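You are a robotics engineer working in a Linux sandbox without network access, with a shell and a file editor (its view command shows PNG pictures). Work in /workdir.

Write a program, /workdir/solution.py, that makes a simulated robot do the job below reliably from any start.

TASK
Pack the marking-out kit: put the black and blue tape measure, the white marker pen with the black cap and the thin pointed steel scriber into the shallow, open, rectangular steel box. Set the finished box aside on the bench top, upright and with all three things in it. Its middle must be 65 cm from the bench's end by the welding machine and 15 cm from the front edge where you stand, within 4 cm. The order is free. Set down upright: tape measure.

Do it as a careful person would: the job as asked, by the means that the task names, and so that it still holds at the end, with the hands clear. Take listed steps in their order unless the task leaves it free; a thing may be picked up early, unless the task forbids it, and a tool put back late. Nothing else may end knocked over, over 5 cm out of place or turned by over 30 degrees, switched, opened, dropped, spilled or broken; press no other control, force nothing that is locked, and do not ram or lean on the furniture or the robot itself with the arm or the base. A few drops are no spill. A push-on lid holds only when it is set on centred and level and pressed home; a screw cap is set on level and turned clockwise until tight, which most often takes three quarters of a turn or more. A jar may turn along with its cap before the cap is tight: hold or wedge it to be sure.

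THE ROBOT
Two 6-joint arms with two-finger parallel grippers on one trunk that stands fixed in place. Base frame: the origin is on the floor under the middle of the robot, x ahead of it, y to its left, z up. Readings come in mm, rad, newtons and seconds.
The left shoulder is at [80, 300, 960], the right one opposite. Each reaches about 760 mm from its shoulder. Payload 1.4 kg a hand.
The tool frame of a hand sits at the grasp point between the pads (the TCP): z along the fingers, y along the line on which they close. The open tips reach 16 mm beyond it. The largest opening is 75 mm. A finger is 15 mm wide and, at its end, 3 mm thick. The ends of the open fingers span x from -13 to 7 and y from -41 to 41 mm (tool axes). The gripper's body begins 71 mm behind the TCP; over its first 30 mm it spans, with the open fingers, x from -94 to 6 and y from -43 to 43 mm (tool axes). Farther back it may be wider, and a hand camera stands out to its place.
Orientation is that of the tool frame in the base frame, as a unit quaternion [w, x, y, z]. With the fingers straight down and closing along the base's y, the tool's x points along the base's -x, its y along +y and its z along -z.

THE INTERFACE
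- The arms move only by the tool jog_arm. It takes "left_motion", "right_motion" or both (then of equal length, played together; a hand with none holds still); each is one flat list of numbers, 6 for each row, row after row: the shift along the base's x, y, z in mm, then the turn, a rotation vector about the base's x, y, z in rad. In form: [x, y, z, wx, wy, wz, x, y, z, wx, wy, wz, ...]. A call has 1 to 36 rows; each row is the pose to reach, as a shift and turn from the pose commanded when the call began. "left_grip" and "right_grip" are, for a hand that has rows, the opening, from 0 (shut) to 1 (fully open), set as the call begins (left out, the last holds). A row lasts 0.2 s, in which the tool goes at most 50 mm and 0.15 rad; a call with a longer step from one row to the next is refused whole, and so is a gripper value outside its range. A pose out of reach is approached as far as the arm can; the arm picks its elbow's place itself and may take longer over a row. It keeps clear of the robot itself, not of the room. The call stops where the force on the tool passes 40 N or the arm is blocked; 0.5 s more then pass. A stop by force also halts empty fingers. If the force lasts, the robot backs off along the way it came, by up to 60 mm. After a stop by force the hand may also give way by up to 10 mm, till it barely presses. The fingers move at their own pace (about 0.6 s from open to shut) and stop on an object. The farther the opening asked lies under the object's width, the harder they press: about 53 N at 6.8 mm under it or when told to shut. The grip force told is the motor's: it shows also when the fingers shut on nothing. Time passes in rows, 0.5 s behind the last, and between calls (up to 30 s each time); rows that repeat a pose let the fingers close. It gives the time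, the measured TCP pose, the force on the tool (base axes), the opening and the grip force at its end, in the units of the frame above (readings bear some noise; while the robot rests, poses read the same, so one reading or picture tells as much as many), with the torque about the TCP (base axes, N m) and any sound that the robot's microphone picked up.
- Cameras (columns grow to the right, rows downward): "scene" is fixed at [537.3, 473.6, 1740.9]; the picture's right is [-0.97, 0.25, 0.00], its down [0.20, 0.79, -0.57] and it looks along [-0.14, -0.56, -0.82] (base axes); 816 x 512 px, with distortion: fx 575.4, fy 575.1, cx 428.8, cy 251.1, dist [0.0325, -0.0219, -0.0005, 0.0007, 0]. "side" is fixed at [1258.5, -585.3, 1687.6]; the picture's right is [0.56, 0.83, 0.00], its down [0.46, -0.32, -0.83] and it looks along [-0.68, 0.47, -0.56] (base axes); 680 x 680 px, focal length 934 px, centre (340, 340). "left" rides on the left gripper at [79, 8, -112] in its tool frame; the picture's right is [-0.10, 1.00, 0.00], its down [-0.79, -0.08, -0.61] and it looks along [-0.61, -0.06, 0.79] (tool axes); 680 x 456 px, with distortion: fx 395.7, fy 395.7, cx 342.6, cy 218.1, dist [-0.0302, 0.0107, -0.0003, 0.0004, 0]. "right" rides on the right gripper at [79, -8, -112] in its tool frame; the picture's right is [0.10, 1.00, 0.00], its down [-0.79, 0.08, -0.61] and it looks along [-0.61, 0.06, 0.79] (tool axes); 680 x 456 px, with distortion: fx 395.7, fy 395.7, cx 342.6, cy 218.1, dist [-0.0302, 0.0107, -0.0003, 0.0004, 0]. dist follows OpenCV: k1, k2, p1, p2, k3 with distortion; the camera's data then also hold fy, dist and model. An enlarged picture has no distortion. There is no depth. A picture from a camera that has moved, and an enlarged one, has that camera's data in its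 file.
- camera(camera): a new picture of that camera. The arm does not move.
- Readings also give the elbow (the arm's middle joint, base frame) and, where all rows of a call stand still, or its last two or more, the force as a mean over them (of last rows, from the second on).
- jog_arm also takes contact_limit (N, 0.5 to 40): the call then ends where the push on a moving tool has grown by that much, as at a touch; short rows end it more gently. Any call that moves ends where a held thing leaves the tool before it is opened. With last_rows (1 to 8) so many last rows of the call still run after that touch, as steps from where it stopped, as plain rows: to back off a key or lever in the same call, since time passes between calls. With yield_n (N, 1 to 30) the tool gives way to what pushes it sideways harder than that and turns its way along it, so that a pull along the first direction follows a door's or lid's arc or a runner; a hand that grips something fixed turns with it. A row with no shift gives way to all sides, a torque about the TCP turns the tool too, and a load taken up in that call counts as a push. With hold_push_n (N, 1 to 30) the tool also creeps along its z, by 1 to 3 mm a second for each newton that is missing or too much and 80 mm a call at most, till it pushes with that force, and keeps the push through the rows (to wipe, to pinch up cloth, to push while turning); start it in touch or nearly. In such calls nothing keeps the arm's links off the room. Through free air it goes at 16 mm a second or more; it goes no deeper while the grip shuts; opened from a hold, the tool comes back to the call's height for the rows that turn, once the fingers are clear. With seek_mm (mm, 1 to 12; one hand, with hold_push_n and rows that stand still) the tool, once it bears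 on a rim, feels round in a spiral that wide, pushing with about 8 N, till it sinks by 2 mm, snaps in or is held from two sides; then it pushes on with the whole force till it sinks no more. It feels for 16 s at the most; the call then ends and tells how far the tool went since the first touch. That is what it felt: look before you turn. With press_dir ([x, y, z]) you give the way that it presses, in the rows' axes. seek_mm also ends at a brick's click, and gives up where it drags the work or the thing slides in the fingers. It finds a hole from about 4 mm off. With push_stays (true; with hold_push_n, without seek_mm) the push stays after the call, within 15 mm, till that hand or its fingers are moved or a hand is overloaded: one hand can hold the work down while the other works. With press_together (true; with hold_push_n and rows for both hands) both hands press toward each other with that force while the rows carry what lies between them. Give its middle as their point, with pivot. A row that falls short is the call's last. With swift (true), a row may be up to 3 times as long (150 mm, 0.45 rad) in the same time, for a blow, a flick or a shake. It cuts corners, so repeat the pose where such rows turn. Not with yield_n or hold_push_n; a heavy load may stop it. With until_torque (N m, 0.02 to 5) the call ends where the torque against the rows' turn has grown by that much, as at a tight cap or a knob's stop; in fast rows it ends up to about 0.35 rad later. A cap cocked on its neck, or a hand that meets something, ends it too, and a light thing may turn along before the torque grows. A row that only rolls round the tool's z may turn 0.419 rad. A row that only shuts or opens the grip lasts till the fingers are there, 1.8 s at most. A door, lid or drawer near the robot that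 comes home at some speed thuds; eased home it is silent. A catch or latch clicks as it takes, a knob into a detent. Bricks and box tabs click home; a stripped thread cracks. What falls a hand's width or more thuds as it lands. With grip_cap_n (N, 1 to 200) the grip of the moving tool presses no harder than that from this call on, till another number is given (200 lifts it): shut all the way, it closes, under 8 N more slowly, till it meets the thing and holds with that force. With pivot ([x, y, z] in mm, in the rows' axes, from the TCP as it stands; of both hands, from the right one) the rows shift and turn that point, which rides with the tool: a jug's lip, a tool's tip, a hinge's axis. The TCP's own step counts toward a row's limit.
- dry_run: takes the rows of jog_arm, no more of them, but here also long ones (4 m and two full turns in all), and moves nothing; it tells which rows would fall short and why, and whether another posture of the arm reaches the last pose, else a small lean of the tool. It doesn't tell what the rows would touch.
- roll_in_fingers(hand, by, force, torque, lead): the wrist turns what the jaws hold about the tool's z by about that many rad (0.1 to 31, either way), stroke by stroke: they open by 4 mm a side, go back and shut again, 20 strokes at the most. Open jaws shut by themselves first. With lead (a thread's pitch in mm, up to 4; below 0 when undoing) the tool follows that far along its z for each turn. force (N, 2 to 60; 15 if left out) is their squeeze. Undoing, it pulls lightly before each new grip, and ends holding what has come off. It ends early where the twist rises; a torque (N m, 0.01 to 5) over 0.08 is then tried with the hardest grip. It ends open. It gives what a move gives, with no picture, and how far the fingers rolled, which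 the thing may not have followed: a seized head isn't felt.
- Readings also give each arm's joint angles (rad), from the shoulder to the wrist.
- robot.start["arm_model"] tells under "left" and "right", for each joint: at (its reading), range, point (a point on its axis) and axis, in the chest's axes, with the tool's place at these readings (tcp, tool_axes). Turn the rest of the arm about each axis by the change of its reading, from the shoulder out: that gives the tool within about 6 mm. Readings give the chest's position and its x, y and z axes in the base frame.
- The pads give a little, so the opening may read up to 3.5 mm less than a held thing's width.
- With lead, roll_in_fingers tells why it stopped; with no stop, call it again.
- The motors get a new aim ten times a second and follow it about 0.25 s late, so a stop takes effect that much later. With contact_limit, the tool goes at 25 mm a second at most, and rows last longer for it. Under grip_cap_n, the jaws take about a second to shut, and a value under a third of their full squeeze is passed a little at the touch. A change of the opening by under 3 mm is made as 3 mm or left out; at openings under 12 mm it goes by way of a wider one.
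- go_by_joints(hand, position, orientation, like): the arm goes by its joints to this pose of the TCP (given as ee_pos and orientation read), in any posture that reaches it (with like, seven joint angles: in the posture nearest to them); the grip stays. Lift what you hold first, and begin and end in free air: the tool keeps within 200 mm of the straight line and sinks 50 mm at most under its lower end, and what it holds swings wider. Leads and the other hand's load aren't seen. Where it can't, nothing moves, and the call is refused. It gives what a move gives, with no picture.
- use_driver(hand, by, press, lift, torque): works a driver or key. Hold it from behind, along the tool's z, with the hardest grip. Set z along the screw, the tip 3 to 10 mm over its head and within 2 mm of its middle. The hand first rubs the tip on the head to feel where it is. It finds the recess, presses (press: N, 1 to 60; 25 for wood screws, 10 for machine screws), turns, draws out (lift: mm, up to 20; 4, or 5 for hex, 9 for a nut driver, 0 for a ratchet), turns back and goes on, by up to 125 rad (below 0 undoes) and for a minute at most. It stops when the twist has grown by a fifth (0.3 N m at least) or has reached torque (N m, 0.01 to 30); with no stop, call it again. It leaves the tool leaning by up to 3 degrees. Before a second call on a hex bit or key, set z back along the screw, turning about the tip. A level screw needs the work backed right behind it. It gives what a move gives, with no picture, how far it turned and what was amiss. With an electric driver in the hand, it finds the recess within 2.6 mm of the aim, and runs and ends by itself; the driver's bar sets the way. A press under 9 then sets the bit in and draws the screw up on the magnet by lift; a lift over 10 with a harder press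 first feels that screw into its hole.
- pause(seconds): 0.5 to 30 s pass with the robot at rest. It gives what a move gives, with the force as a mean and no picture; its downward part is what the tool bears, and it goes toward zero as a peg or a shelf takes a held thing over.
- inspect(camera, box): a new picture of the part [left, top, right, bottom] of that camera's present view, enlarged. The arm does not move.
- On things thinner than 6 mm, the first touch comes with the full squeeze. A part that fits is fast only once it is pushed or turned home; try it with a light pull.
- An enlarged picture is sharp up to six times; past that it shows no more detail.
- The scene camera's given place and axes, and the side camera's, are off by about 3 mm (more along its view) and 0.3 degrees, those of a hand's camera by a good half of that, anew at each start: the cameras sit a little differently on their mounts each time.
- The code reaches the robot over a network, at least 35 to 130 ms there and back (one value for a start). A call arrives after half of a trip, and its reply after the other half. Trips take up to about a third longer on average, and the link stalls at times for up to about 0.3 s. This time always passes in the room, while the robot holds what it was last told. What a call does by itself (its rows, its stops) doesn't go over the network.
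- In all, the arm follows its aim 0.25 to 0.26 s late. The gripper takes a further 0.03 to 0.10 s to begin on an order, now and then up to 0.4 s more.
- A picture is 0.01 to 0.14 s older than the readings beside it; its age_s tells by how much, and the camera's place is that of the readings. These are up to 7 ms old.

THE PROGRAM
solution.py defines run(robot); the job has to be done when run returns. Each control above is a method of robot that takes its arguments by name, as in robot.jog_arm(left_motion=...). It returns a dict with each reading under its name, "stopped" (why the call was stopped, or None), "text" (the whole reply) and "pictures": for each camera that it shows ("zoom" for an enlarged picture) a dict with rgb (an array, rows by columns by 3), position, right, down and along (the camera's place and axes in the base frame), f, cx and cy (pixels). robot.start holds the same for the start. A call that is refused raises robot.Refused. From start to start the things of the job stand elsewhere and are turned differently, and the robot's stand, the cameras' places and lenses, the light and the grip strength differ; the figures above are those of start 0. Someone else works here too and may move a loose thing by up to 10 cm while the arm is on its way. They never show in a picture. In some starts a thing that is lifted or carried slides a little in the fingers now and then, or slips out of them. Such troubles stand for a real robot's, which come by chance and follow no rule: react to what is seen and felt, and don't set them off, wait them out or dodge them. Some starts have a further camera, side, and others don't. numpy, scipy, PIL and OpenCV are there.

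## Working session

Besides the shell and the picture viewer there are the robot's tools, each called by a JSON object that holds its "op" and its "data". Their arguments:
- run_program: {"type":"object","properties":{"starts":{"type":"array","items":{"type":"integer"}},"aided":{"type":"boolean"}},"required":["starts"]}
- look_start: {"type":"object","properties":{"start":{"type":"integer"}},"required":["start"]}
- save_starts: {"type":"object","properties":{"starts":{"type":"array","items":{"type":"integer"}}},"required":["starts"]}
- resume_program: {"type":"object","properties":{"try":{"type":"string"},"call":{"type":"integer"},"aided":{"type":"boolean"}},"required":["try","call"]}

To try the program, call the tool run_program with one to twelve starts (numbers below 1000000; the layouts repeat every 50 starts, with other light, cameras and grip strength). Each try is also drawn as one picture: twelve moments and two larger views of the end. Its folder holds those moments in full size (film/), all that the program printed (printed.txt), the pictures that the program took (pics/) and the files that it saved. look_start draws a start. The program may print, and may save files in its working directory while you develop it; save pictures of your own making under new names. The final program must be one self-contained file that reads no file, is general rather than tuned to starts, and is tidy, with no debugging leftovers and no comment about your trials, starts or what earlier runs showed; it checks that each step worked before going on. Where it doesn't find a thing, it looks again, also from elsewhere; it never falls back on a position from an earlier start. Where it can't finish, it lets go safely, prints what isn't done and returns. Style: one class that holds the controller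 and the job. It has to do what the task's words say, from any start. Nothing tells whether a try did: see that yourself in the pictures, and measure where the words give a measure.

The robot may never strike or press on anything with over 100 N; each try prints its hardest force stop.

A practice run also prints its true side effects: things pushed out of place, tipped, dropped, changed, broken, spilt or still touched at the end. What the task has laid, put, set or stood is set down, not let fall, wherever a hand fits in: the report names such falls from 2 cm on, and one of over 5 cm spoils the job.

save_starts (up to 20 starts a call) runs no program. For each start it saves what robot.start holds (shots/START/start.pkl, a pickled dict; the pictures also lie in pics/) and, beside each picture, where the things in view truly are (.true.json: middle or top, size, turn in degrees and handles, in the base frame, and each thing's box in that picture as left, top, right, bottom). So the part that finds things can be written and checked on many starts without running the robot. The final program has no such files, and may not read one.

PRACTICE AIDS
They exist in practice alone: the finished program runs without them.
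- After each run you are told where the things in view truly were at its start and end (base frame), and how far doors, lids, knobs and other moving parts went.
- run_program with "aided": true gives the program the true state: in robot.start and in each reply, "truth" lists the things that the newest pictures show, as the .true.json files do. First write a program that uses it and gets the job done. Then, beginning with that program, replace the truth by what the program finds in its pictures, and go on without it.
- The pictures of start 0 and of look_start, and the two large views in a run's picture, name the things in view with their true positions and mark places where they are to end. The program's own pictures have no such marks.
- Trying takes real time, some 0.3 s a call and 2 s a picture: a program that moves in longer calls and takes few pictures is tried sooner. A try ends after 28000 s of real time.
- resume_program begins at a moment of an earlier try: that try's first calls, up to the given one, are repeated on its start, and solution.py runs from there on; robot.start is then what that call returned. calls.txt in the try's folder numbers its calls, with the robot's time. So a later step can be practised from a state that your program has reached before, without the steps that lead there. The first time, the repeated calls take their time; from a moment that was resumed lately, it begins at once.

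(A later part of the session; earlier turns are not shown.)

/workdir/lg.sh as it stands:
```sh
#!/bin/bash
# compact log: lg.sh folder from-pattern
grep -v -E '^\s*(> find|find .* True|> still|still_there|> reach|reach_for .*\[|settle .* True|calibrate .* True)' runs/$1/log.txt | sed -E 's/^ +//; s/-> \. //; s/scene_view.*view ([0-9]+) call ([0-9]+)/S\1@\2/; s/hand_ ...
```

```bash
cd /workdir; sed -n 1,290p src/5_control.py
```

```text
# ---------------------------------------------------------------- the controller and the job

HOVER = 55.0
SLIDE = {"scriber": 0.0, "marker": 0.0, "tape": 26.0, "fallen tape": 10.0}  # allowance for a load that slid down in the fingers
NO_LOAD = np.zeros((0, 4))


class KitPacker:
    """The controller of the two arms and their cameras, and the job done with them."""

    def __init__(self, robot):
        self.robot = robot
        self.readings = dict(robot.start)
        self.scene = view_of(robot.start["pictures"]["scene"])
        self.errors, self.doubt, self.calibrated = np.zeros(18), first_doubt(self.scene), set()
        self.parked = {hand: self.parking(hand) for hand in SIDE}
        self.loads = {hand: NO_LOAD for hand in SIDE}
        self.front = self.goal = self.chart = None
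        self.places = {}
        self.unconfirmed = {}
        self.laid = set()
        self.handled = False
        self.done = dict.fromkeys((*ORDER, "box"), False)

    # ------------------------------------------------------------ moving

    def read_pose(self, hand):
        w, x, y, z = self.readings[hand + "_orientation"]
        return np.array(self.readings[hand + "_ee_pos"], float), Rotation.from_quat([x, y, z, w]).as_matrix()

    def offsets(self, hand):
        return self.errors[JOINT_ERRORS[hand]]

    def joints(self, hand):
        """The arm's true joint angles, as far as the bench's grain has shown the readings to be off."""
        return joints_for(hand, *self.read_pose(hand)) + self.offsets(hand)

    def pose(self, hand):
        return pose_for(hand, self.joints(hand))

    def opening(self, hand):
        return self.readings[hand + "_opening"]

    def jog(self, hand, rows, opening=None, **options):
        """Plays the rows. Returns whether they ran to their end."""
        if opening is not None:
            options[hand + "_grip"] = float(np.clip(opening / WIDEST, 0, 1))
        reply = self.robot.jog_arm(**{hand + "_motion": np.ravel(rows).tolist()}, **options)
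        self.readings.update(reply)
        return not reply["stopped"]

    def follow(self, hand, route, speed=40.0, **options):
        """Moves through these joint angles at no more than speed mm a row, easing in and out."""
        corners = np.vstack([self.joints(hand), route]) - self.offsets(hand)
        path = np.vstack([np.linspace(a, b, 60) for a, b in zip(corners, corners[1:])])
        points, frames = pose_for(hand, path)
        swings = Rotation.from_matrix(frames[1:] @ frames[:-1].transpose(0, 2, 1)).magnitude()
        effort = np.r_[0, np.cumsum(np.maximum(length(np.diff(points, axis=0)) / speed, swings / min(0.13, speed / 200)) + 1e-9)]
        count = int(effort[-1]) + 4
        pace = np.minimum(1, np.minimum(np.arange(count) + 1, np.arange(count, 0, -1)) / 3)
        marks = np.r_[0, np.cumsum(pace)] / pace.sum() * effort[-1]
        points, frames = pose_for(hand, np.stack([np.interp(marks, effort, angles) for angles in path.T], -1))
        for first in range(0, count, 36):
            rows = slice(first + 1, first + 37)
            turns = Rotation.from_matrix(frames[rows] @ frames[first].T).as_rotvec()
            if not self.jog(hand, np.c_[points[rows] - points[first], turns], **options):
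                return False
        return True

    def settle(self, hand, route, speed=15.0, slack=2.0):
        """Follows the route, then makes up for what the soft joints fell short of its end. Returns whether it got there."""
        for _ in range(6):
            if not self.follow(hand, route, speed):
                return False
            route, miss = route[-1:], length(self.pose(hand)[0] - pose_for(hand, route[-1])[0])
            there = miss < slack and np.abs(self.joints(hand) - route[0]).max() < 0.01 * slack
            if there or length(self.readings[hand + "_ft_force"]) > 22:
                break
        return miss < slack + 5

    def touch_down(self, hand):
        """Sinks gently till the hand bears on something. Returns the height of the hand then."""
        self.jog(hand, np.zeros((22, 6)), hold_push_n=4, press_dir=[0, 0, -1])
        return self.pose(hand)[0][2]

    def grip(self, hand, opening):
        return self.jog(hand, np.zeros((5, 6)), opening)

    def lift(self, hand, height):
        return self.settle(hand, [hoisted(hand, self.joints(hand), height)], slack=10.0)

    def travel(self, hand, goal, speed=40.0, opening=None, headroom=35.0):
        """Moves to a posture, with the hand and its load passing over all that lies on the bench."""
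        start, blocks = self.joints(hand), self.obstacles()
        lows = np.vstack([(0, 0, 16, 0), self.loads[hand]])
        for height in (0, 15, 30, 50, 80, 120, 170):
            route = [hoisted(hand, start, height), hoisted(hand, goal, height), goal]
            points, frames = pose_for(hand, np.linspace(*route[:2], 25))
            middles = points[:, None] + lows[:, :3] @ frames.transpose(0, 2, 1)
            room = np.minimum(hand_gaps(hand, points, frames, opening or self.opening(hand), blocks), gaps(middles, lows[:, 3], blocks))
            if room.min() > 12 and (middles[..., 2] - lows[:, 3]).min() > BENCH + headroom:
                break
        return self.follow(hand, route, speed, opening=opening)

    def parking(self, hand):
        """A folded posture in which the arm hides little of the bench from the scene camera."""
        spots = pixels(self.scene, combos(np.arange(340, 760, 20), np.arange(-480, 481, 20), [BENCH]))
        postures = [np.array([SIDE[hand] * yaw, -0.3, 1.7, 1.35, 0, 0]) for yaw in (0.6, 0.3, 0.9, 1.2, 0.0)]
        hidden = [np.nansum(look_up(behind_balls(self.scene, arm_balls(hand, posture, WIDEST), 10).hidden.astype(np.float32), spots))
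                  for posture in postures]
        return postures[int(np.argmin(hidden))]

    def park(self, *hands):
        for hand in hands or SIDE:
            if np.abs(self.joints(hand) - self.parked[hand]).max() > 0.25:
                self.travel(hand, self.parked[hand])

    def obstacles(self, *but):
        """The blocks that a hand must keep clear of."""
        blocks = [(self.front + FREE_DEPTH + 300, 0, 0, 300, 1000, BENCH + 45)]
        for name, place in self.places.items():
            if name not in but:
                blocks += walls_of(place) if name == "box" else [block_of(name, place)]
        return blocks

    # ------------------------------------------------------------ looking

    def without_arms(self, view):
        for hand in SIDE:
            balls = [arm_balls(hand, self.joints(hand), self.opening(hand)), in_base(self.loads[hand], *self.pose(hand))]
            view = behind_balls(view, np.vstack(balls), 10)
        return view

    def scene_view(self, near=None, radius=0.0):
        """A new picture of the scene camera, enlarged round a place if one is given and in view."""
        picture = None
        if near is not None:
            cube = combos((-radius, radius), (-radius, radius), (BENCH, BENCH + 50)) + [near[0], near[1], 0]
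            spots, limit = pixels(self.scene, cube), self.scene.light.shape[::-1]
            low, high = np.clip(spots.min(0), 0, limit), np.clip(spots.max(0), 0, limit)
            if (high - low).min() > 40:
                picture = self.robot.inspect(camera="scene", box=[int(v) for v in (*low, *high)])["pictures"]["zoom"]
        view = view_of(picture or self.robot.camera(camera="scene")["pictures"]["scene"])
        return self.without_arms(altered(view, eye=view.eye + self.errors[:3], axes=view.axes @ turn(self.errors[3:6]).T))

    def hand_view(self, hand):
        """A new picture of a hand's camera, put in its true place by the grain of the bench."""
        view = view_of(self.robot.camera(camera=hand)["pictures"][hand])
        point, frame = self.read_pose(hand)
        read = joints_for(hand, point, frame)
        mount, axes = (view.eye - point) @ frame, view.axes @ frame
        balls = np.vstack([hand_balls(hand, self.opening(hand))[:-4], self.loads[hand]])
        view = behind_balls(view, in_base(balls, point, frame), 2.5)

        def shifted(errors):
            point, frame = pose_for(hand, read + errors[JOINT_ERRORS[hand]])
            return altered(view, eye=point + frame @ mount, axes=axes @ frame.T)

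        arm = arm_balls(OTHER[hand], self.joints(OTHER[hand]), self.opening(OTHER[hand]))
        view.hidden = behind_balls(shifted(self.errors), arm, 15).hidden
        if self.calibrate(shifted, 24 if hand in self.calibrated else 56):
            self.calibrated.add(hand)
        return shifted(self.errors)

    def calibrate(self, shifted, widest):
        """Updates the errors so that a hand's view, as shifted by them, agrees with the chart. Returns whether it could."""
        firmness, errors = np.linalg.cholesky(np.linalg.inv(self.doubt + DRIFT)).T, self.errors
        cover = [block_of(name, place) for name, place in self.places.items()]
        for reach in (widest, 14, 8):
            view = behind_blocks(shifted(errors), cover, 6)
            seen, known = grain_matches(view, recast(self.scene, errors, BENCH_GRID), self.chart, self.front, reach)
            if len(seen) < 12:
                return False
            rays, good = (seen - view.eye) @ view.axes.T, agreeing(view.eye, seen, recast(self.scene, errors, known))

            def misses(errors):
                view = shifted(errors)
                return (on_bench(view.eye, rays @ view.axes) - recast(self.scene, errors, known))[:, :2]

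            for limit in (6.0, 4.0):
                if good.sum() < 10:
                    return False
                weight = 1 / np.sqrt(max(13.0, 0.75 * good.sum()))
                fit = least_squares(lambda x: np.r_[weight * misses(x)[good].ravel(), firmness @ (x - self.errors)],
                                    errors, x_scale=[3.0] * 3 + [0.01] * 15)
                errors, good = fit.x, length(misses(fit.x)) < limit
        if good.mean() < 0.5:
            return False
        self.errors, self.doubt = errors, np.linalg.inv(fit.jac.T @ fit.jac)
        return True

    def look_at(self, hand, target, turned=0.0):
        """The hand's view of the target from steeply above, clear of its fingers, with the wrist rolled about so far."""
        options = combos(np.radians(np.arange(-180, 180, 10)), np.radians(np.arange(-30, 51, 5)),
                         np.radians(np.arange(-40, 41, 10)), (260, 310, 360, 430, 520, 640, 800))
        frames = aimed(*options[:, :3].T)
        rays = frames @ unit(np.array([-0.36, 0.0, 0.93]))
        points = np.r_[target[:2], BENCH] - options[:, 3:] * rays - frames @ np.array([79.0, 0.0, -112.0])
        joints = joints_for(hand, points, frames)
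        good = (np.minimum(joints - JOINT_LOW - self.offsets(hand).clip(0), JOINT_HIGH - joints) > 0.1).all(1)
        good &= points[:, 2] > BENCH + 115
        good &= (points[:, 0] > 230) & (np.abs(points[:, 1]) < 580) & (points[:, 1] * SIDE[hand] > -120)
        cost = 3 * rays[:, 2] + np.abs(options[:, 3] - 330) / 300 + 0.25 * (np.abs(joints[:, 4]) + np.abs(joints[:, 5] - turned))
        self.park(OTHER[hand])
        if good.any():
            self.travel(hand, joints[good][cost[good].argmin()], opening=WIDEST)
        return self.hand_view(hand)

    def without_others(self, view, name):
        """The view without what would be mistaken for the thing or hides it."""
        blocks = self.obstacles(*forms_of(name), "scriber", "marker" if name != "scriber" else name)[1:]
        if name in ("marker", "scriber"):
            blocks.append((self.front - 400, 0, 0, 400, 1200, BENCH))
        return behind_blocks(view, blocks, 2)

    def candidates(self, name, view, middle, radius):
        """The places at which a thing fits best, as (score, form, place), the best first."""
        view, depths = self.without_others(view, name), (self.front, self.front + FREE_DEPTH)
        found = [(score, form, place) for form in forms_of(name) for score, place in search(view, form, middle, radius, depths)]
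        return sorted(found, key=lambda candidate: -candidate[0])

    def form_of(self, name):
        return next((form for form in forms_of(name) if form in self.places), name)

    def as_noted(self, name, place):
        if name not in self.places:
            return False
        along, across = within(self.places[name], place)
        return abs(along) < 20 and abs(across) < 9 and abs(wrap(place[2] - self.places[name][2], np.pi)) * SIZE[name][0] < 20

    def note(self, name, place):
        """Notes where a thing is. The box takes its contents along."""
        if name == "box" and name in self.places:
            before = self.places[name]
            place = np.r_[place[:2], before[2] + wrap(place[2] - before[2], np.pi)]
            for thing in self.contents():
                inside = np.r_[within(before, self.places[thing]), self.places[thing][2] - before[2]]
                self.places[thing] = placed(place[None], inside[None])[0, 0] + place[2] * UP
        self.places.pop(self.form_of(name), None)
        self.places[name] = place

    def spot(self, name, view, middle, radius):
        """Whether the view shows the thing, in one clear form, within the radius of the middle. If so, its place is noted."""
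        found = self.candidates(name, view, middle, radius)
        for score, form, place in found:
            rival = max([other[0] for other in found if other[1] != form], default=0)
            if score > max(SURE[form] - 0.1 * self.as_noted(form, place), rival + 0.05):
                self.note(form, place)
                return True
        return False

    def searches(self, name):
        """Views in which to look for a thing, with the middle and the radius of each search, the most promising first."""
        near = self.places.get(self.form_of(name))
        if near is not None:
            nearer = nearer_hand(near)
            if self.in_box(self.form_of(name)):
                yield self.look_at(nearer, near), near, 70
            self.park()
            yield self.scene_view(near, 110 + SIZE[name][0] / 2), near, 130
            yield self.look_at(nearer, near, 1.2), near, 160
            yield self.look_at(nearer, near, -1.2), near, 160
            if name in self.laid and self.in_box(name):
                return
        self.park()
        for _, _, place in self.candidates(name, self.scene_view(), (self.front + 150, 0), 620)[:3]:
            yield self.scene_view(place, 40 + SIZE[name][0] / 2), place, 40
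        for depth, turned in ((130, 0.0), (200, -1.2)):
            for y in (0, -160, 160, -320, -480, 320, 480):
                target = (self.front + depth, y)
                yield self.look_at("left" if y > turned else "right", target, turned), target, 170

    def find(self, name):
        return any(self.spot(name, *where) for where in self.searches(name))

    def still_there(self, hand, name):
        """How far a thing lies from its noted place, seen from the waiting hand or else from above; None if it isn't seen there.
        A place that the arm hides is trusted once the thing has been found there anew."""
        place = self.places[name]
        for look in (lambda: self.hand_view(hand), lambda: self.scene_view(place, 30 + SIZE[name][0] / 2)):
            score, seen = refined(fitter(self.without_others(look(), name), name, STEPS[name][3] / 2, place), name, place)
            if score > SURE[name] - 0.1 and self.as_noted(name, seen):
                return seen - place
        doubted = self.unconfirmed.pop(name, None)
        if doubted is not None and length(doubted[:2] - place[:2]) < 8:
            return np.zeros(3)
        self.unconfirmed[name] = place
        return None
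```

```bash
cd /workdir; sed -n 290,600p src/5_control.py; cat src/dev_log.py
```

```text
    def in_box(self, name):
        if name == "box" or name not in self.places or "box" not in self.places:
            return False
        x, y = within(self.places["box"], outlines(name, self.places[name][None]))
        return bool(np.abs(x).max() < SIZE["box"][0] / 2 + 6 and np.abs(y).max() < SIZE["box"][1] / 2 + 6)

    def contents(self):
        return [name for name in self.places if self.in_box(name)]

    def loose(self):
        return [name for name in self.places if name != "box" and not self.in_box(name)]

    def survey(self):
        """Raises the hands, charts the bench top and measures its edges. Returns whether both were found."""
        for hand in SIDE:
            point, frame = self.pose(hand)
            self.follow(hand, [*(joints_for(hand, point + rise * UP, frame) for rise in (40, 80, 120) if point[2] + rise < BENCH + 110),
                               self.parked[hand]], 25.0)
        view = self.scene_view()
        score, box = search(view, "box", (560, 0), 520, (280, 840))[0]
        if score > SURE["box"]:
            self.places["box"], view = box, behind_blocks(view, [block_of("box", box)], 10)
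        edge = last_edge(view, BENCH_GRID[:, 300:800], 200, 280, 150)
        for y in (0, -250, 250):
            if edge is None:
                edge = last_edge(self.scene_view((480, y), 300), BENCH_GRID[:, 300:800], 200, 280, 100)
        if edge is None:
            return False
        self.front = edge[0]
        marks, seen = grain(view, BENCH_GRID, self.front)
        for y in (-660, 440, -330, 50):
            closer, trusted = grain(self.scene_view((self.front + 170, y), 210), BENCH_GRID, self.front)
            marks, seen = np.where(trusted > 0, closer, marks), np.maximum(seen, trusted)
        self.chart = marks, seen

        for hand, y in (("left", 330), ("left", 130), ("right", -150), ("right", -380)):
            self.look_at(hand, (self.front + 150, y))
        self.front = recast(self.scene, self.errors, edge)[0]
        first, ends = int((self.front + 10 - BENCH_GRID[0, 0, 0]) / CELL), []
        for y, turned in ((-700, 0.0), (-780, 0.0), (-740, -1.5), (-620, 1.5), (-900, 0.0)):
            view = self.look_at("right", (self.front + 70, y), turned)
            edge = last_edge(view, BENCH_GRID[first:first + 100, :420].transpose(1, 0, 2), 280, 200, 50)
            ends += [] if edge is None else [edge[1]]
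            if len(ends) > 1 and np.abs(np.subtract(ends[:-1], ends[-1])).min() < 12:
                break
        if ends:
            self.goal = np.array([self.front + FROM_FRONT, np.median(ends) + FROM_END])
        return bool(ends)

    # ------------------------------------------------------------ choosing

    def spots_for(self, name, floor, near, margin):
        """Places for a thing on the bench or in the box; there, with the cost of the room left for later things."""
        box, blocks = self.places["box"], widened(self.obstacles(*forms_of(name)), margin)
        spots = box_spots(name, box, blocks, self.front)
        if floor == BENCH:
            packer = min(SIDE, key=lambda hand: np.min(spots[:, 3] + ease(name, spots, hand), initial=99))
            hand = nearer_hand(near) if name == "fallen tape" else packer
            return bench_spots(name, near, hand, [*blocks, block_of("box", box)], self.front)
        later = [(thing, box_spots(thing, box, blocks, self.front)) for thing in ORDER[ORDER.index(name) + 1:] if not self.in_box(thing)]
        later = [(thing, later_spots(thing, free, nearer_hand(self.places.get(thing, box)))) for thing, free in later if len(free)]
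        if later and len(spots):
            spots[:, 3] += crowding(name, spots, later)
        return spots

    def plan(self, name, picks, floor, near, margin=0.0):
        """The cheapest way, with one of each hand's picks, to set a thing down in the box or on the bench, or None."""
        plans, spots = [], self.spots_for(name, floor, near, margin)
        for hand, options in picks.items():
            if len(options) and len(spots):
                puts = put_options(hand, self.offsets(hand), name, options, spots, floor, self.obstacles(*forms_of(name)))
                plans += [SimpleNamespace(name=name, hand=hand, pick=options[int(put.pick)], put=put, floor=floor,
                                          again={hand: options[[int(put.pick)]]}) for put in puts[:1]]
        return min(plans, key=lambda plan: plan.put.cost, default=None)

    def choose(self, name):
        """The next move for a thing: into the box, or else onto the bench, stood up or where it is easier to take."""
        place, floor = self.places[name], BOX_FLOOR if self.in_box(name) else BENCH
        picks = {hand: pick_options(hand, self.offsets(hand), name, place, floor, self.obstacles(name), self.front) for hand in SIDE}
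        if name == "fallen tape":
            best = self.plan("tape", {hand: righting(options) for hand, options in picks.items()}, BENCH, place)
        else:
            best = self.plan(name, picks, BOX_FLOOR, place)
        return best or self.plan(name, picks, BENCH, place)

    # ------------------------------------------------------------ handling

    def reach_for(self, hand, name, joints, opening):
        """Brings the open hand to just over a grasp, if the thing is still there. Returns the grasp as last seen, or None."""
        self.handled = True
        point, frame = pose_for(hand, joints)
        for back in (70, 35, 0):
            waiting = hoisted(hand, joints_for(hand, point - back * frame[:, 2] * [1, 1, 0], frame), HOVER + (name == "tape") * 15)
            way = np.linspace(waiting, hoisted(hand, joints, 14.0), 6)
            others = self.obstacles(*["fallen tape"] * (name == "fallen tape"))
            if np.isfinite(strain(way)).all() and hand_gaps(hand, *pose_for(hand, way), opening, others).min() > 4:
                break
        self.look_at(hand, point)
        change = self.still_there(hand, name) if self.travel(hand, waiting, opening=WIDEST) else None
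        if change is None:
            return None
        lever = point - np.r_[self.places[name][:2], 0]
        across = unit(frame[:, 1] * [1, 1, 0])
        joints = joints_for(hand, point + across * ((change * [1, 1, 0] + change[2] * np.cross(UP, lever)) @ across), frame)
        if self.grip(hand, opening) and self.settle(hand, [waiting]) and self.settle(hand, [hoisted(hand, joints, 14.0)]):
            return joints
        self.lift(hand, HOVER)
        return None

    def holds(self, hand, width):
        return max(width - 8, 0.5) < self.opening(hand) < width + 5

    def withdraw(self, hand, opening):
        """Opens the hand and lifts it clear."""
        self.grip(hand, opening)
        self.loads[hand] = NO_LOAD
        self.lift(hand, HOVER + 10)

    def take(self, hand, name, pick):
        """Closes the hand on a thing. Returns whether it holds it."""
        joints = self.reach_for(hand, name, pick.joints, pick.opening)
        if joints is None:
            return False
        point, frame = pose_for(hand, joints)
        reached = self.settle(hand, [joints]) if name.endswith("tape") else self.touch_down(hand) < point[2] + 11
        if reached and pick.run_up:
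            reached = self.settle(hand, [joints_for(hand, point + pick.run_up * level(self.places[name][2]), frame)], 5.0)
        if reached and self.grip(hand, 0.0) and self.holds(hand, pick.width):
            return True
        self.withdraw(hand, pick.opening)
        return False

    def set_down(self, plan):
        """Takes the load to its place and lowers it. Returns whether it is borne there, still held, at a fitting height."""
        hand, joints, slide = plan.hand, plan.put.joints, SLIDE[plan.name]
        above = hoisted(hand, joints, HOVER + slide)
        if not (self.travel(hand, above, 25.0, headroom=35 + slide) and self.holds(hand, plan.pick.width)):
            return False
        if plan.floor == BOX_FLOOR and self.still_there(hand, "box") is None:
            return False
        if self.settle(hand, [above], slack=4.0):
            self.settle(hand, [raised(hand, joints, 16 + slide)])
        if not self.holds(hand, plan.pick.width):
            return False
        if self.touch_down(hand) < pose_for(hand, joints)[0][2] + 20 + slide and self.holds(hand, plan.pick.width):
            return True
        self.lift(hand, HOVER - 15)
        return False

    def carry(self, name, plan):
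        """Takes a thing and sets it down: as planned, or with more room to spare if the box has moved or something is in the way."""
        hand, width = plan.hand, plan.pick.width
        if not self.take(hand, name, plan.pick):
            return
        origin, box = self.places.pop(name), self.places["box"]
        self.laid -= set(forms_of(name))
        self.loads[hand] = load_balls(plan.name, plan.put.place, plan.floor, *pose_for(hand, plan.put.joints))
        waiting = hoisted(hand, self.joints(hand), HOVER + SLIDE[plan.name])
        self.settle(hand, [waiting], slack=10.0)
        for margin in (5.0, 10.0, None, None):
            if not self.holds(hand, width):
                break
            if self.set_down(plan):
                self.places[plan.name] = plan.put.place
                self.laid.add(plan.name)
                return self.withdraw(hand, width + PLAY)
            if self.holds(hand, width) and self.travel(hand, waiting, 25.0, headroom=35 + SLIDE[plan.name]):
                seen = self.spot("box", self.scene_view(box, 230), box, 130) or self.spot("box", self.hand_view(hand), box, 130)
                boxed = seen and margin and plan.name in ORDER and self.plan(plan.name, plan.again, BOX_FLOOR, origin, margin)
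                plan = boxed or self.plan(plan.name, plan.again, BENCH, origin) or plan
        self.places[plan.name] = np.r_[self.pose(hand)[0][:2], origin[2]]
        self.let_go(hand)

    def let_go(self, hand):
        """Opens the hand where it is, once whatever it holds is borne."""
        opening = self.opening(hand)
        if opening > 0.5:
            for _ in range(3):
                if self.pose(hand)[0][2] - self.touch_down(hand) < 30:
                    break
        self.withdraw(hand, max(opening + PLAY, 20.0))

    def shift_box(self, target):
        """Pinches a wall of the box and takes it toward the target, just off the bench top. Returns whether there was a way to try."""
        inside, outside = ([block_of(name, self.places[name]) for name in names] for names in (self.contents(), self.loose()))
        plans = [(option, hand) for hand in SIDE
                 for option in shift_options(hand, self.offsets(hand), self.places["box"], target, inside, outside, self.front)[:1]]
        if not plans:
            return False
        plan, hand = min(plans, key=lambda plan: plan[0].cost)
        joints = self.reach_for(hand, "box", plan.joints, plan.opening)
        if joints is not None:
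            if self.settle(hand, [joints]) and self.grip(hand, 0.0) and self.opening(hand) < WALL + 5:
                if self.follow(hand, hoisted(hand, np.vstack([joints, plan.route]), 6.0), 8.0):
                    self.settle(hand, plan.route[-1:], 6.0)
                    self.note("box", plan.place)
            self.withdraw(hand, plan.opening)
        return True

    def make_room(self, name):
        """Shifts the box away from a thing that lies close beside it. Returns whether there was a way to try."""
        box, block = self.places["box"], block_of(name, self.places[name])
        close = name in self.loose() and gaps(outlines("box", box[None]), 0.0, [block])[0] < 50
        return close and self.shift_box(away_from(block, box, self.front))

    # ------------------------------------------------------------ the job

    def pack(self, name):
        """Gets a thing into the box; one that fell in is set down anew. Returns whether it was seen there, the tape upright."""
        relays = 0
        for tries_left in range(11, -1, -1):
            if not (self.find("box") and self.find(name)):
                return False
            if not tries_left or self.in_box(name) and name in self.laid:
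                break
            for other in set(self.loose()) - set(forms_of(name)):
                self.find(other)
            form = self.form_of(name)
            plan = self.choose(form)
            relays += plan is not None and plan.floor == BENCH and form == name
            if plan is not None and relays < 3:
                self.carry(form, plan)
            elif not self.make_room(form):
                break
        return self.in_box(name)

    def set_aside(self):
        """Gets the box to its goal. Returns whether it was seen there."""
        for tries_left in range(5, -1, -1):
            if not self.find("box"):
                return False
            off = length(self.places["box"][:2] - self.goal)
            if off < 0.35 * TOLERANCE or not (tries_left and self.shift_box(self.goal)):
                return off < TOLERANCE

    def work(self):
        """Goes over the job until a round finds nothing left that it can do."""
        if not (self.survey() and self.find("box")):
            return
        for name in reversed(ORDER):
            self.find(name)
        for _ in range(4):
            self.handled = False
            for name in ORDER:
                self.done[name] = self.pack(name)
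            self.done["box"] = self.set_aside()
            if not self.handled:
                break

    def run(self):
        """Does the job, leaves the hands empty and clear, and tells what isn't done."""
        for step in (self.work, self.clear_away):
            try:
                step()
            except self.robot.Refused as refusal:
                print("A move was refused:", refusal)
        wording = {"box": "the box isn't seen at its place", "tape": "the tape measure isn't seen upright in the box"}
        undone = [wording.get(name, f"the {name} isn't seen in the box") for name, done in self.done.items() if not done]
        print("Not done: " + "; ".join(undone) + "." if undone else "The kit is packed and set aside.")

    def clear_away(self):
        for hand in SIDE:
            if len(self.loads[hand]):
                self.let_go(hand)
        if self.front is not None:
            self.park()


def run(robot):
    KitPacker(robot).run()


# ---- development logging
import pickle, time, traceback
NAMES={'steel tray':'box','tape measure':'tape','marker pen':'marker','scriber':'scriber'}
def run(robot):
    LOG=open('log.txt','w'); keep=[]; T={}; depth=[0]; calls=[0]; W={}
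    def say(*a): print('  '*depth[0],*a,file=LOG,flush=True)
    def truth(r):
        for t in r.get('truth') or []:
            if t['name'] in NAMES and 'centre' in t: T[NAMES[t['name']]]=np.r_[t['centre'][:2],np.radians(t['yaw']),t['centre'][2]]
            if 'strip' in t['name']: T['goal']=np.array([t['top'][0]+10,t['top'][1]-80])
    truth(robot.start)
    def f(x):
        if isinstance(x,np.ndarray) and x.dtype.kind=='f' and x.size<7: return str(x.round(2 if abs(x).max()<7 else 1).tolist())
        if isinstance(x,(float,np.floating)): return '%.2f'%x
        if isinstance(x,(str,bool,np.bool_,int,type(None))): return str(x)
        if isinstance(x,tuple) and len(x)<4: return '('+','.join(map(f,x))+')'
        return '.'
    class Spy:
        start=robot.start; Refused=robot.Refused
        def __getattr__(s,k):
            g=getattr(robot,k)
            def h(**a):
                r=g(**a); calls[0]+=1; truth(r)
                if r.get('stopped'): say('STOP',calls[0],r['stopped'])
                if 'sound' in r.get('text','').lower(): say('SOUND',calls[0],[l for l in r['text'].split('\n') if 'sound' in l.lower()])
                return r
            return h
    j=KitPacker(Spy())
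    def wrapm(n):
        g=getattr(j,n)
        def h(*a,**k):
            if n=='hand_view': W['hand']=a[0]
            if n=='set_down': W['want']=pose_for(a[0].hand,a[0].put.joints)[0]
            if n in ('carry','pack','shift_box','reach_for','survey','still_there','find','set_aside','let_go'): say('>',n,*map(f,a),'call',calls[0]); depth[0]+=1; r=g(*a,**k); depth[0]-=1
            else: r=g(*a,**k)
            ex=''
            if n in('hand_view','scene_view'):
                keep.append((n,{x:(cv2.imencode('.png',np.clip(np.exp(y)-7.5,0,255).astype(np.uint8))[1] if x=='colour' else cv2.imencode('.png',y)[1] if x=='hidden' else y) for x,y in vars(r).items() if x not in('light','blue')},{x:y.copy() for x,y in T.items()},{x:y.copy() for x,y in j.places.items()},j.front)); ex='view %d call %d'%(len(keep)-1,calls[0])
            if n=='calibrate': ex=str(np.degrees(j.offsets(W['hand'])).round(1).tolist())+' scene %s'%np.r_[j.errors[:3],np.degrees(j.errors[3:6])].round(1).tolist(); a=(W['hand'],)
            if n=='candidates': ex=' '.join('%.2f%s'%(x[0],'f'*(x[1][0]=='f')) for x in r[:3])+(' rival %.2f'%max(x[0] for x in r if x[1]!=r[0][1]) if 'tape' in a[0] else '')+' '+f(r[0][2])+(' err '+f(np.r_[r[0][2][:2]-T[k0][:2],np.degrees(wrap(r[0][2][2]-T[k0][2],np.pi))].round())+' z%.0f'%T[k0][3] if (k0:=a[0].split()[-1]) in T else '')
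            if n=='plan' and r: ex='cost %.1f %s pick %.1f tilt %d ahead %d open %d put %s'%(r.put.cost,r.hand,r.pick.cost,np.degrees(r.pick.tilt),r.pick.ahead,r.pick.opening,f(r.put.place))
            if n=='touch_down' and 'want' in W: r_=j.pose(a[0])[0]-W['want']; say('touch',f(r_),'F',f(np.array(j.readings[a[0]+'_ft_force']))); return r
            if n=='reach_for' and r is not None: W['want']=pose_for(a[0],r)[0]
            if n=='settle': ex='miss '+f(j.pose(a[0])[0]-pose_for(a[0],a[1][-1])[0])
            if n in('touch_down','grip'): ex='F '+f(np.array(j.readings[a[0]+'_ft_force']))+' open %.1f call %d'%(j.opening(a[0]),calls[0])
            if n=='survey': ex='front %s goal %s true %s'%(f(j.front),f(j.goal),f(T.get('goal')))
            say(n,*[f(x) for x in a if f(x)!='.' and not(isinstance(x,np.ndarray) and x.size==6)],'->',f(r),ex)
            return r
        setattr(j,n,h)
    for n in 'carry pack shift_box reach_for survey still_there find hand_view scene_view calibrate candidates plan settle touch_down grip set_aside let_go set_down'.split():
        if hasattr(j,n): wrapm(n)
    global refined
    r0=refined
    def refined(fit,name,place):
        r=r0(fit,name,place)
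        if traceback.extract_stack()[-2].name!='search': say('refined',name,'%.2f'%r[0],f((r[1]-place)*[1,1,57.3]))
        return r
    try: j.run(); say('END',j.done,'calls',calls[0])
    except Exception: say(traceback.format_exc()); print(traceback.format_exc()[-600:])
    pickle.dump(keep,open('views.pkl','wb'))
```

```bash
cd /workdir; for s in 152 183; do echo == $s; ./lg.sh 017_start$s 'survey ->' 420; done
```

```text
== 152
survey -> True front 461.00 goal [611.0, -206.0] true [610.0, -200.0]|S11@22|c box r130 0.87 0.86 0.71 [613.5, -23.2, 3.2] err [1.0, -3.0, -0.0] z915|S12@23|c tape r620 0.95 0.95 0.63f rival 0.63 [628.4, -239.9, -0.3] err [-2.0, -3.0, -4.0] z933|S13@24|c tape r40 0.97 0.96 0.63f rival 0.63 [630.2, -240.9, -0.2] err [0.0, -4.0, 2.0] z933|S14@25|c marker r620 0.85 0.83 0.68 [669.7, 239.6, 3.9] err [5.0, -4.0, -1.0] z90
> pack scriber call 28|S18@29|c box r130 0.87 0.86 0.71 [613.5, -23.2, 0.0] err [1.0, -3.0, -0.0] z915|S19@30|c scriber r130 0.85 0.67 0.44 [504.8, 260.7, 4.6] err [5.0, -4.0, 0.0] z905|S20@31|c marker r130 0.84 0.81 0.60 [669.0, 238.9, 3.9] err [4.0, -5.0, -1.0] z909|S21@32|c tape r130 0.97 0.97 0.64f rival 0.64 [629.9, -239.3, 2.9] err [-0.0, -2.0, -5.0] z933
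plan scriber 903.00 [504.8, 260.7, 4.6] cost 6.0 left pick 0.8 tilt 41 ahead 10 open 42 put [593.1, -16.7, 2.7]
> carry scriber . call 32|Hl22@34|Hl23@36|refined scriber 0.50 [-4.8, -9.0, 0.0]|S24@37|refined scriber 0.87 [0.0, 0.0, 0.0]|grip left 42.00 -> True F [-3.5, 1.8, -0.8] open 41.9 call 38|touch [2.88, 0.01, -3.09] F [5.6, -3.8, 6.4]|grip left 0.00 -> True F [-3.1, -0.6, 4.0] open 7.3 call 46|calibrate left -> False [0.4, 2.5, -3.0, 2.1, -0.4, -0.7]|Hl25@50|refined box 0.62 [9.8, -1.8, 1.2]|touch [2.24, -1.53, 1.01] F 
> pack marker call 67|S28@69|c box r130 0.87 0.86 0.72 [613.3, -23.2, 0.0] err [1.0, -3.0, -0.0] z915|S29@70|c marker r130 0.84 0.81 0.69 [669.0, 238.9, 3.9] err [4.0, -5.0, -1.0] z909|S30@71|c tape r130 0.97 0.96 0.63f rival 0.63 [630.5, -238.9, 2.9] err [1.0, -2.0, -5.0] z933
plan marker 903.00 [669.0, 238.9, 3.9] cost 4.4 left pick 1.1 tilt 50 ahead -10 open 64 put [652.9, -13.7, 2.7]
> carry marker . call 71|Hl31@73|Hl32@75|refined marker 0.59 [-14.7, -10.6, 0.0]|S33@76|refined marker 0.86 [0.75, 0.66, 0.0]|grip left 64.00 -> True F [-3.4, 1.7, -2.0] open 63.7 call 77|touch [2.17, -1.09, -5.54] F [0.4, -0.9, 4.4]|grip left 0.00 -> True F [4.8, -2.2, 5.0] open 16.5 call 85|calibrate left -> False [0.4, 2.9, -3.8, 2.7, -0.6, -0.3]|Hl34@89|refined box 0.58 [6.77, -3.29, 1.6]|S35@90|refined box 0.86 
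> pack tape call 102|S38@104|c box r130 0.87 0.72 0.72 [613.3, -23.2, 0.0] err [1.0, -3.0, -0.0] z915|S39@105|c tape r130 0.97 0.96 0.64f rival 0.64 [629.9, -239.2, -0.3] err [-0.0, -2.0, -6.0] z933
plan tape 903.00 [629.9, -239.2, -0.3] cost 2.8 right pick 0.8 tilt 46 ahead 0 open 75 put [554.2, -41.1, 5.8]
> carry tape . call 105|Hr40@107|Hr41@109|refined tape 0.92 [-7.5, -0.5, 3.9]|grip right 75.00 -> True F [4.7, 2.4, 0.9] open 74.9 call 110|grip right 0.00 -> True F [-3.4, 0.8, 0.2] open 32.0 call 115|Hr42@119|refined box 0.51 [0.0, 0.0, -4.81]|S43@120|refined box 0.87 [0.0, 0.0, 0.0]|touch [-1.26, -2.56, 2.34] F [6.1, 5.1, 2.2]|set_down -> True |grip right 43.00 -> True F [0.0, 0.3, 1.1] open 42.9 call 131|carry ta
> set_aside call 136|S46@138|c box r130 0.87 0.73 0.73 [613.3, -23.2, 0.0] err [1.0, -3.0, -0.0] z915
> shift_box [611.0, -206.0] call 138|Hr47@140|Hr48@142|refined box 0.64 [10.0, 4.1, -1.6]|grip right 32.00 -> True F [2.2, -0.1, -1.8] open 32.3 call 143|grip right 0.00 -> True F [-3.4, -2.8, 1.7] open 2.6 call 150|grip right 32.00 -> True F [1.8, 1.4, -0.5] open 31.7 call 155|shift_box [611.0, -206.0] -> True |S49@159|c box r130 0.88 0.72 0.72 [611.1, -198.2, 0.1] err [0.0, -4.0, 0.0] z915|set_aside -> True 
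> pack scriber call 159|S50@160|c box r130 0.87 0.81 0.73 [611.0, -197.9, 3.2] err [-0.0, -4.0, -0.0] z915|Hr51@162|c scriber r70 0.53 0.47 0.45 [627.6, -214.1, 5.8] err [35.0, -20.0, 0.0] z908|S52@164|c scriber r130 0.42 0.40 0.37 [636.4, -231.2, 2.7] err [43.0, -37.0, 3.0] z908|Hr53@166|c scriber r160 0.56 0.49 0.45 [624.6, -217.1, 5.9] err [32.0, -23.0, 2.0] z908|calibrate right -> False [-0.4, -0.0, 1.3, -0.3, -1
> pack marker call 168|S55@170|c box r130 0.87 0.81 0.73 [611.0, -197.9, 0.1] err [-0.0, -4.0, -0.0] z915|Hr56@172|c marker r70 0.87 0.66 0.64 [651.0, -193.8, 2.7] err [-3.0, -9.0, 1.0] z913|pack marker -> True 
> pack tape call 172|S57@174|c box r130 0.87 0.81 0.73 [611.0, -197.9, 0.1] err [-0.0, -4.0, -0.0] z915|Hr58@176|c tape r70 0.72 0.67 0.65 rival 0.56 [556.2, -212.9, 2.8] err [3.0, -4.0, 2.0] z937|pack tape -> True 
> set_aside call 176|S59@178|c box r130 0.88 0.79 0.73 [611.0, -197.9, 0.1] err [-0.0, -4.0, -0.0] z915|set_aside -> True 
END {'scriber': False, 'marker': True, 'tape': True, 'box': np.True_} calls 178|

== 183
survey -> True front 465.00 goal [615.0, -101.0] true [610.0, -100.0]|S12@24|c box r130 0.81 0.74 0.74 [518.7, 61.3, 1.6] err [4.0, 3.0, 0.0] z915|S13@25|c tape r620 0.87 0.53 0.52 rival 0.42 [599.6, -243.1, 1.6] err [5.0, 3.0, 3.0] z933|S14@26|c tape r40 0.82 0.56 0.54 rival 0.51 [599.6, -245.1, 1.6] err [5.0, 1.0, 2.0] z933|S15@27|c marker r620 0.74 0.73 0.62 [682.5, 294.3, 4.0] err [-22.0, -24.0, 2.0] z909|S16@28|
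> pack scriber call 30|S19@31|c box r130 0.82 0.81 0.81 [522.6, 59.3, 1.6] err [8.0, 1.0, 0.0] z915|S20@32|c scriber r130 0.84 0.60 0.57 [502.5, 275.7, 1.7] err [6.0, -10.0, 1.0] z905|S21@33|c marker r130 0.73 0.70 0.55 [683.7, 294.6, 3.9] err [-21.0, -23.0, 0.0] z909|S22@34|c tape r130 0.82 0.55 0.54 rival 0.51 [599.7, -245.1, 1.6] err [5.0, 1.0, 2.0] z933
plan scriber 903.00 [502.5, 275.7, 1.7] cost 1.7 left pick 0.5 tilt 35 ahead -10 open 42 put [545.6, 88.9, 1.8]
> carry scriber . call 34|Hl23@36|Hl24@38|refined scriber 0.78 [-2.0, 23.9, -1.4]|S25@39|refined scriber 0.83 [-1.6, 9.5, -0.7]|grip left 42.00 -> True F [0.3, 1.2, 1.4] open 42.0 call 40|touch [0.76, -0.41, 1.76] F [4.8, 1.7, 6.9]|grip left 0.00 -> True F [3.7, 2.3, 5.6] open 7.5 call 46|Hl26@50|refined box 0.66 [-0.04, -3.0, -0.4]|settle left -> False miss [-2.7, -0.2, -7.3]|touch [-1.2, -2.79, 1.41] F [5.1, -1.4, 
> pack marker call 66|S29@68|c box r130 0.82 0.75 0.59 [522.6, 59.3, 1.6] err [8.0, 1.0, 0.0] z915|S30@69|c marker r130 0.73 0.70 0.54 [683.7, 294.6, 3.9] err [-21.0, -23.0, 0.0] z909|S31@70|c tape r130 0.81 0.58 0.52f rival 0.52 [599.9, -244.6, 1.6] err [5.0, 1.0, 2.0] z933
plan marker 903.00 [683.7, 294.6, 3.9] cost 2.0 left pick 1.5 tilt 50 ahead 10 open 64 put [500.6, 89.7, 1.8]
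> carry marker . call 70|Hl32@72|Hl33@74|refined marker 0.76 [-7.3, -6.8, -9.6]|S34@75|refined marker 0.44 [0.69, 0.72, 0.69]|reach_for left marker 64.00 -> None |carry marker -> None |S35@77|c box r130 0.82 0.75 0.62 [522.0, 59.3, 1.6] err [7.0, 1.0, 0.0] z915|S36@78|c marker r130 0.73 0.70 0.55 [683.7, 294.6, 3.9] err [-21.0, -23.0, 0.0] z909|S37@79|c tape r130 0.83 0.56 0.53 rival 0.49 [600.0, -242.6, 1.6] err [5.
plan marker 903.00 [683.7, 294.6, 3.9] cost 2.0 left pick 1.5 tilt 50 ahead 10 open 64 put [500.0, 89.7, 1.8]
> carry marker . call 79|Hl38@81|Hl39@83|refined marker 0.76 [-6.5, -6.2, -9.6]|S40@84|refined marker 0.38 [-8.6, 7.8, -12.4]|grip left 64.00 -> True F [-1.1, 0.3, 0.4] open 63.9 call 85|settle left -> False miss [-1.5, 1.0, -7.0]|reach_for left marker 64.00 -> None |carry marker -> None |S41@97|c box r130 0.82 0.80 0.74 [522.0, 59.3, 1.6] err [7.0, 1.0, 0.0] z915|S42@98|c marker r130 0.73 0.70 0.55 [683.7, 294.6, 3.
plan marker 903.00 [683.7, 294.6, 3.9] cost 2.0 left pick 1.5 tilt 50 ahead 10 open 64 put [500.0, 89.7, 1.8]
> carry marker . call 99|Hl44@101|Hl45@103|refined marker 0.76 [-7.3, -8.5, -12.4]|S46@104|refined marker 0.45 [0.69, 0.72, 0.69]|reach_for left marker 64.00 -> None |carry marker -> None |S47@106|c box r130 0.82 0.81 0.75 [522.0, 59.3, 1.6] err [7.0, 1.0, 0.0] z915|S48@107|c marker r130 0.73 0.70 0.54 [683.7, 294.6, 3.9] err [-21.0, -23.0, 0.0] z909|S49@108|c tape r130 0.82 0.54 0.51 rival 0.49 [599.9, -242.6, 1.6] 
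plan marker 903.00 [683.7, 294.6, 3.9] cost 2.0 left pick 1.5 tilt 50 ahead 10 open 64 put [500.0, 89.7, 1.8]
> carry marker . call 108|Hl50@110|Hl51@112|refined marker 0.76 [-7.0, -7.3, -12.4]|S52@113|refined marker 0.45 [-0.43, 0.42, 0.0]|grip left 64.00 -> True F [-0.6, 0.3, 1.4] open 63.9 call 114|touch [1.02, 0.12, 2.68] F [2.3, -2.2, 6.1]|grip left 0.00 -> True F [-0.5, -0.1, 3.4] open 15.3 call 127|calibrate left -> False [-0.9, -4.8, 7.6, -7.1, 1.3, 1.2]|Hl53@131|refined box 0.57 [-11.5, 4.5, -8.0]|S54@132|refined bo
> pack tape call 143|S57@145|c box r130 0.82 0.75 0.60 [522.0, 59.3, 1.6] err [7.0, 1.0, 0.0] z915|S58@146|c tape r130 0.82 0.58 0.53 rival 0.48 [599.8, -245.1, 1.6] err [5.0, 1.0, 2.0] z933
plan tape 903.00 [599.8, -245.1, 1.6] cost 5.9 right pick 1.8 tilt -29 ahead 0 open 75 put [491.0, -0.1, 1.8]
> carry tape . call 146|Hr59@148|Hr60@150|refined tape 0.96 [-1.45, 2.03, 0.0]|grip right 75.00 -> True F [-5.8, 0.9, -2.6] open 75.0 call 151|grip right 0.00 -> True F [-7.1, 0.8, -0.2] open 31.8 call 159|Hr61@163|refined box 0.39 [6.4, -8.8, -7.2]|S62@164|refined box 0.26 [-3.54, 3.69, -0.8]|set_down -> False |S63@166|c box r130 0.83 0.76 0.73 [518.4, 59.5, 1.6] err [3.0, 1.0, 0.0] z915
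plan tape 903.00 [599.8, -245.1, 1.6] 5.00 -> None 
plan tape 900.00 [599.8, -245.1, 1.6] cost 12.0 right pick 1.8 tilt -29 ahead 0 open 75 put [490.0, -160.0, 5.2]|touch [1.15, -4.7, -0.45] F [4.1, 3.9, 2.5]|set_down -> True |grip right 43.00 -> True F [1.2, 1.0, 1.0] open 42.6 call 175|carry tape -> None |S64@178|c box r130 0.82 0.82 0.76 [522.2, 59.5, 1.6] err [7.0, 2.0, 0.0] z915|S65@179|c tape r130 0.82 0.82 0.45f rival 0.45 [490.3, -171.8, 2.2] err [3.0, 4.0, 5.
plan tape 903.00 [490.3, -171.8, 2.2] cost 4.1 right pick 0.3 tilt -29 ahead 0 open 75 put [491.2, 0.1, 5.0]
> carry tape . call 179|Hr66@181|Hr67@183|refined tape 0.84 [2.49, 0.65, -6.82]|grip right 75.00 -> True F [0.2, -0.4, 1.7] open 74.7 call 184|grip right 0.00 -> True F [-2.3, -0.4, 0.9] open 31.8 call 194|Hr68@199|refined box 0.86 [-4.84, -0.55, -0.4]|touch [-0.31, 1.28, 4.77] F [6.9, 1.3, 2.3]|set_down -> True |grip right 43.00 -> True F [4.0, 1.7, 1.5] open 42.6 call 205|carry tape -> None |S69@208|c box r130 0.81
> set_aside call 210|S71@212|c box r130 0.81 0.76 0.76 [527.1, 61.8, 1.6] err [12.0, 4.0, 0.0] z915
> shift_box [615.0, -101.0] call 212|Hl72@214|calibrate left -> False [-1.2, -5.0, 6.7, -7.2, 1.4, 0.4]|Hl73@216|refined box 0.53 [-9.1, -5.2, 1.2]|S74@217|refined box 0.85 [-4.2, 0.07, 0.0]|grip left 32.00 -> True F [-2.1, -0.3, -0.8] open 32.1 call 218|grip left 0.00 -> True F [-1.6, 0.0, 1.2] open 2.7 call 227|settle left 6.00 -> False miss [5.8, -4.5, 9.1]|grip left 32.00 -> True F [-0.5, 0.4, 8.7] open 31.8 call
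> pack scriber call 240|S76@241|c box r130 0.82 0.74 0.61 [607.6, -101.0, 1.8] err [1.0, 1.0, -0.0] z915|Hr77@243|c scriber r70 0.80 0.57 0.38 [608.2, -53.7, 2.1] err [-2.0, 7.0, -1.0] z908|pack scriber -> True 
> pack marker call 243|S78@245|c box r130 0.82 0.73 0.56 [608.5, -104.5, 1.8] err [1.0, -3.0, -0.0] z915|Hr79@247|c marker r70 0.55 0.54 0.52 [581.0, -108.5, 5.7] err [-33.0, 1.0, 26.0] z913|S80@249|c marker r130 0.67 0.52 0.49 [619.4, -106.9, 5.2] err [5.0, 3.0, -1.0] z913|Hr81@251|c marker r160 0.56 0.54 0.49 [565.2, -120.7, 4.9] err [-49.0, -11.0, -21.0] z913|Hr82@253|c marker r160 0.54 0.53 0.48 [551.0, -128.2, 5
> pack tape call 253|S83@255|c box r130 0.83 0.78 0.74 [610.5, -100.3, 1.8] err [4.0, 2.0, -0.0] z915|Hr84@257|c tape r70 0.83 0.67f 0.64f rival 0.67 [604.9, -160.1, 2.1] err [6.0, -0.0, -3.0] z937|pack tape -> True 
> set_aside call 257|S85@259|c box r130 0.84 0.73 0.70 [612.0, -103.6, 1.8] err [5.0, -2.0, 0.0] z915|set_aside -> True 
END {'scriber': True, 'marker': False, 'tape': True, 'box': np.True_} calls 259|
```

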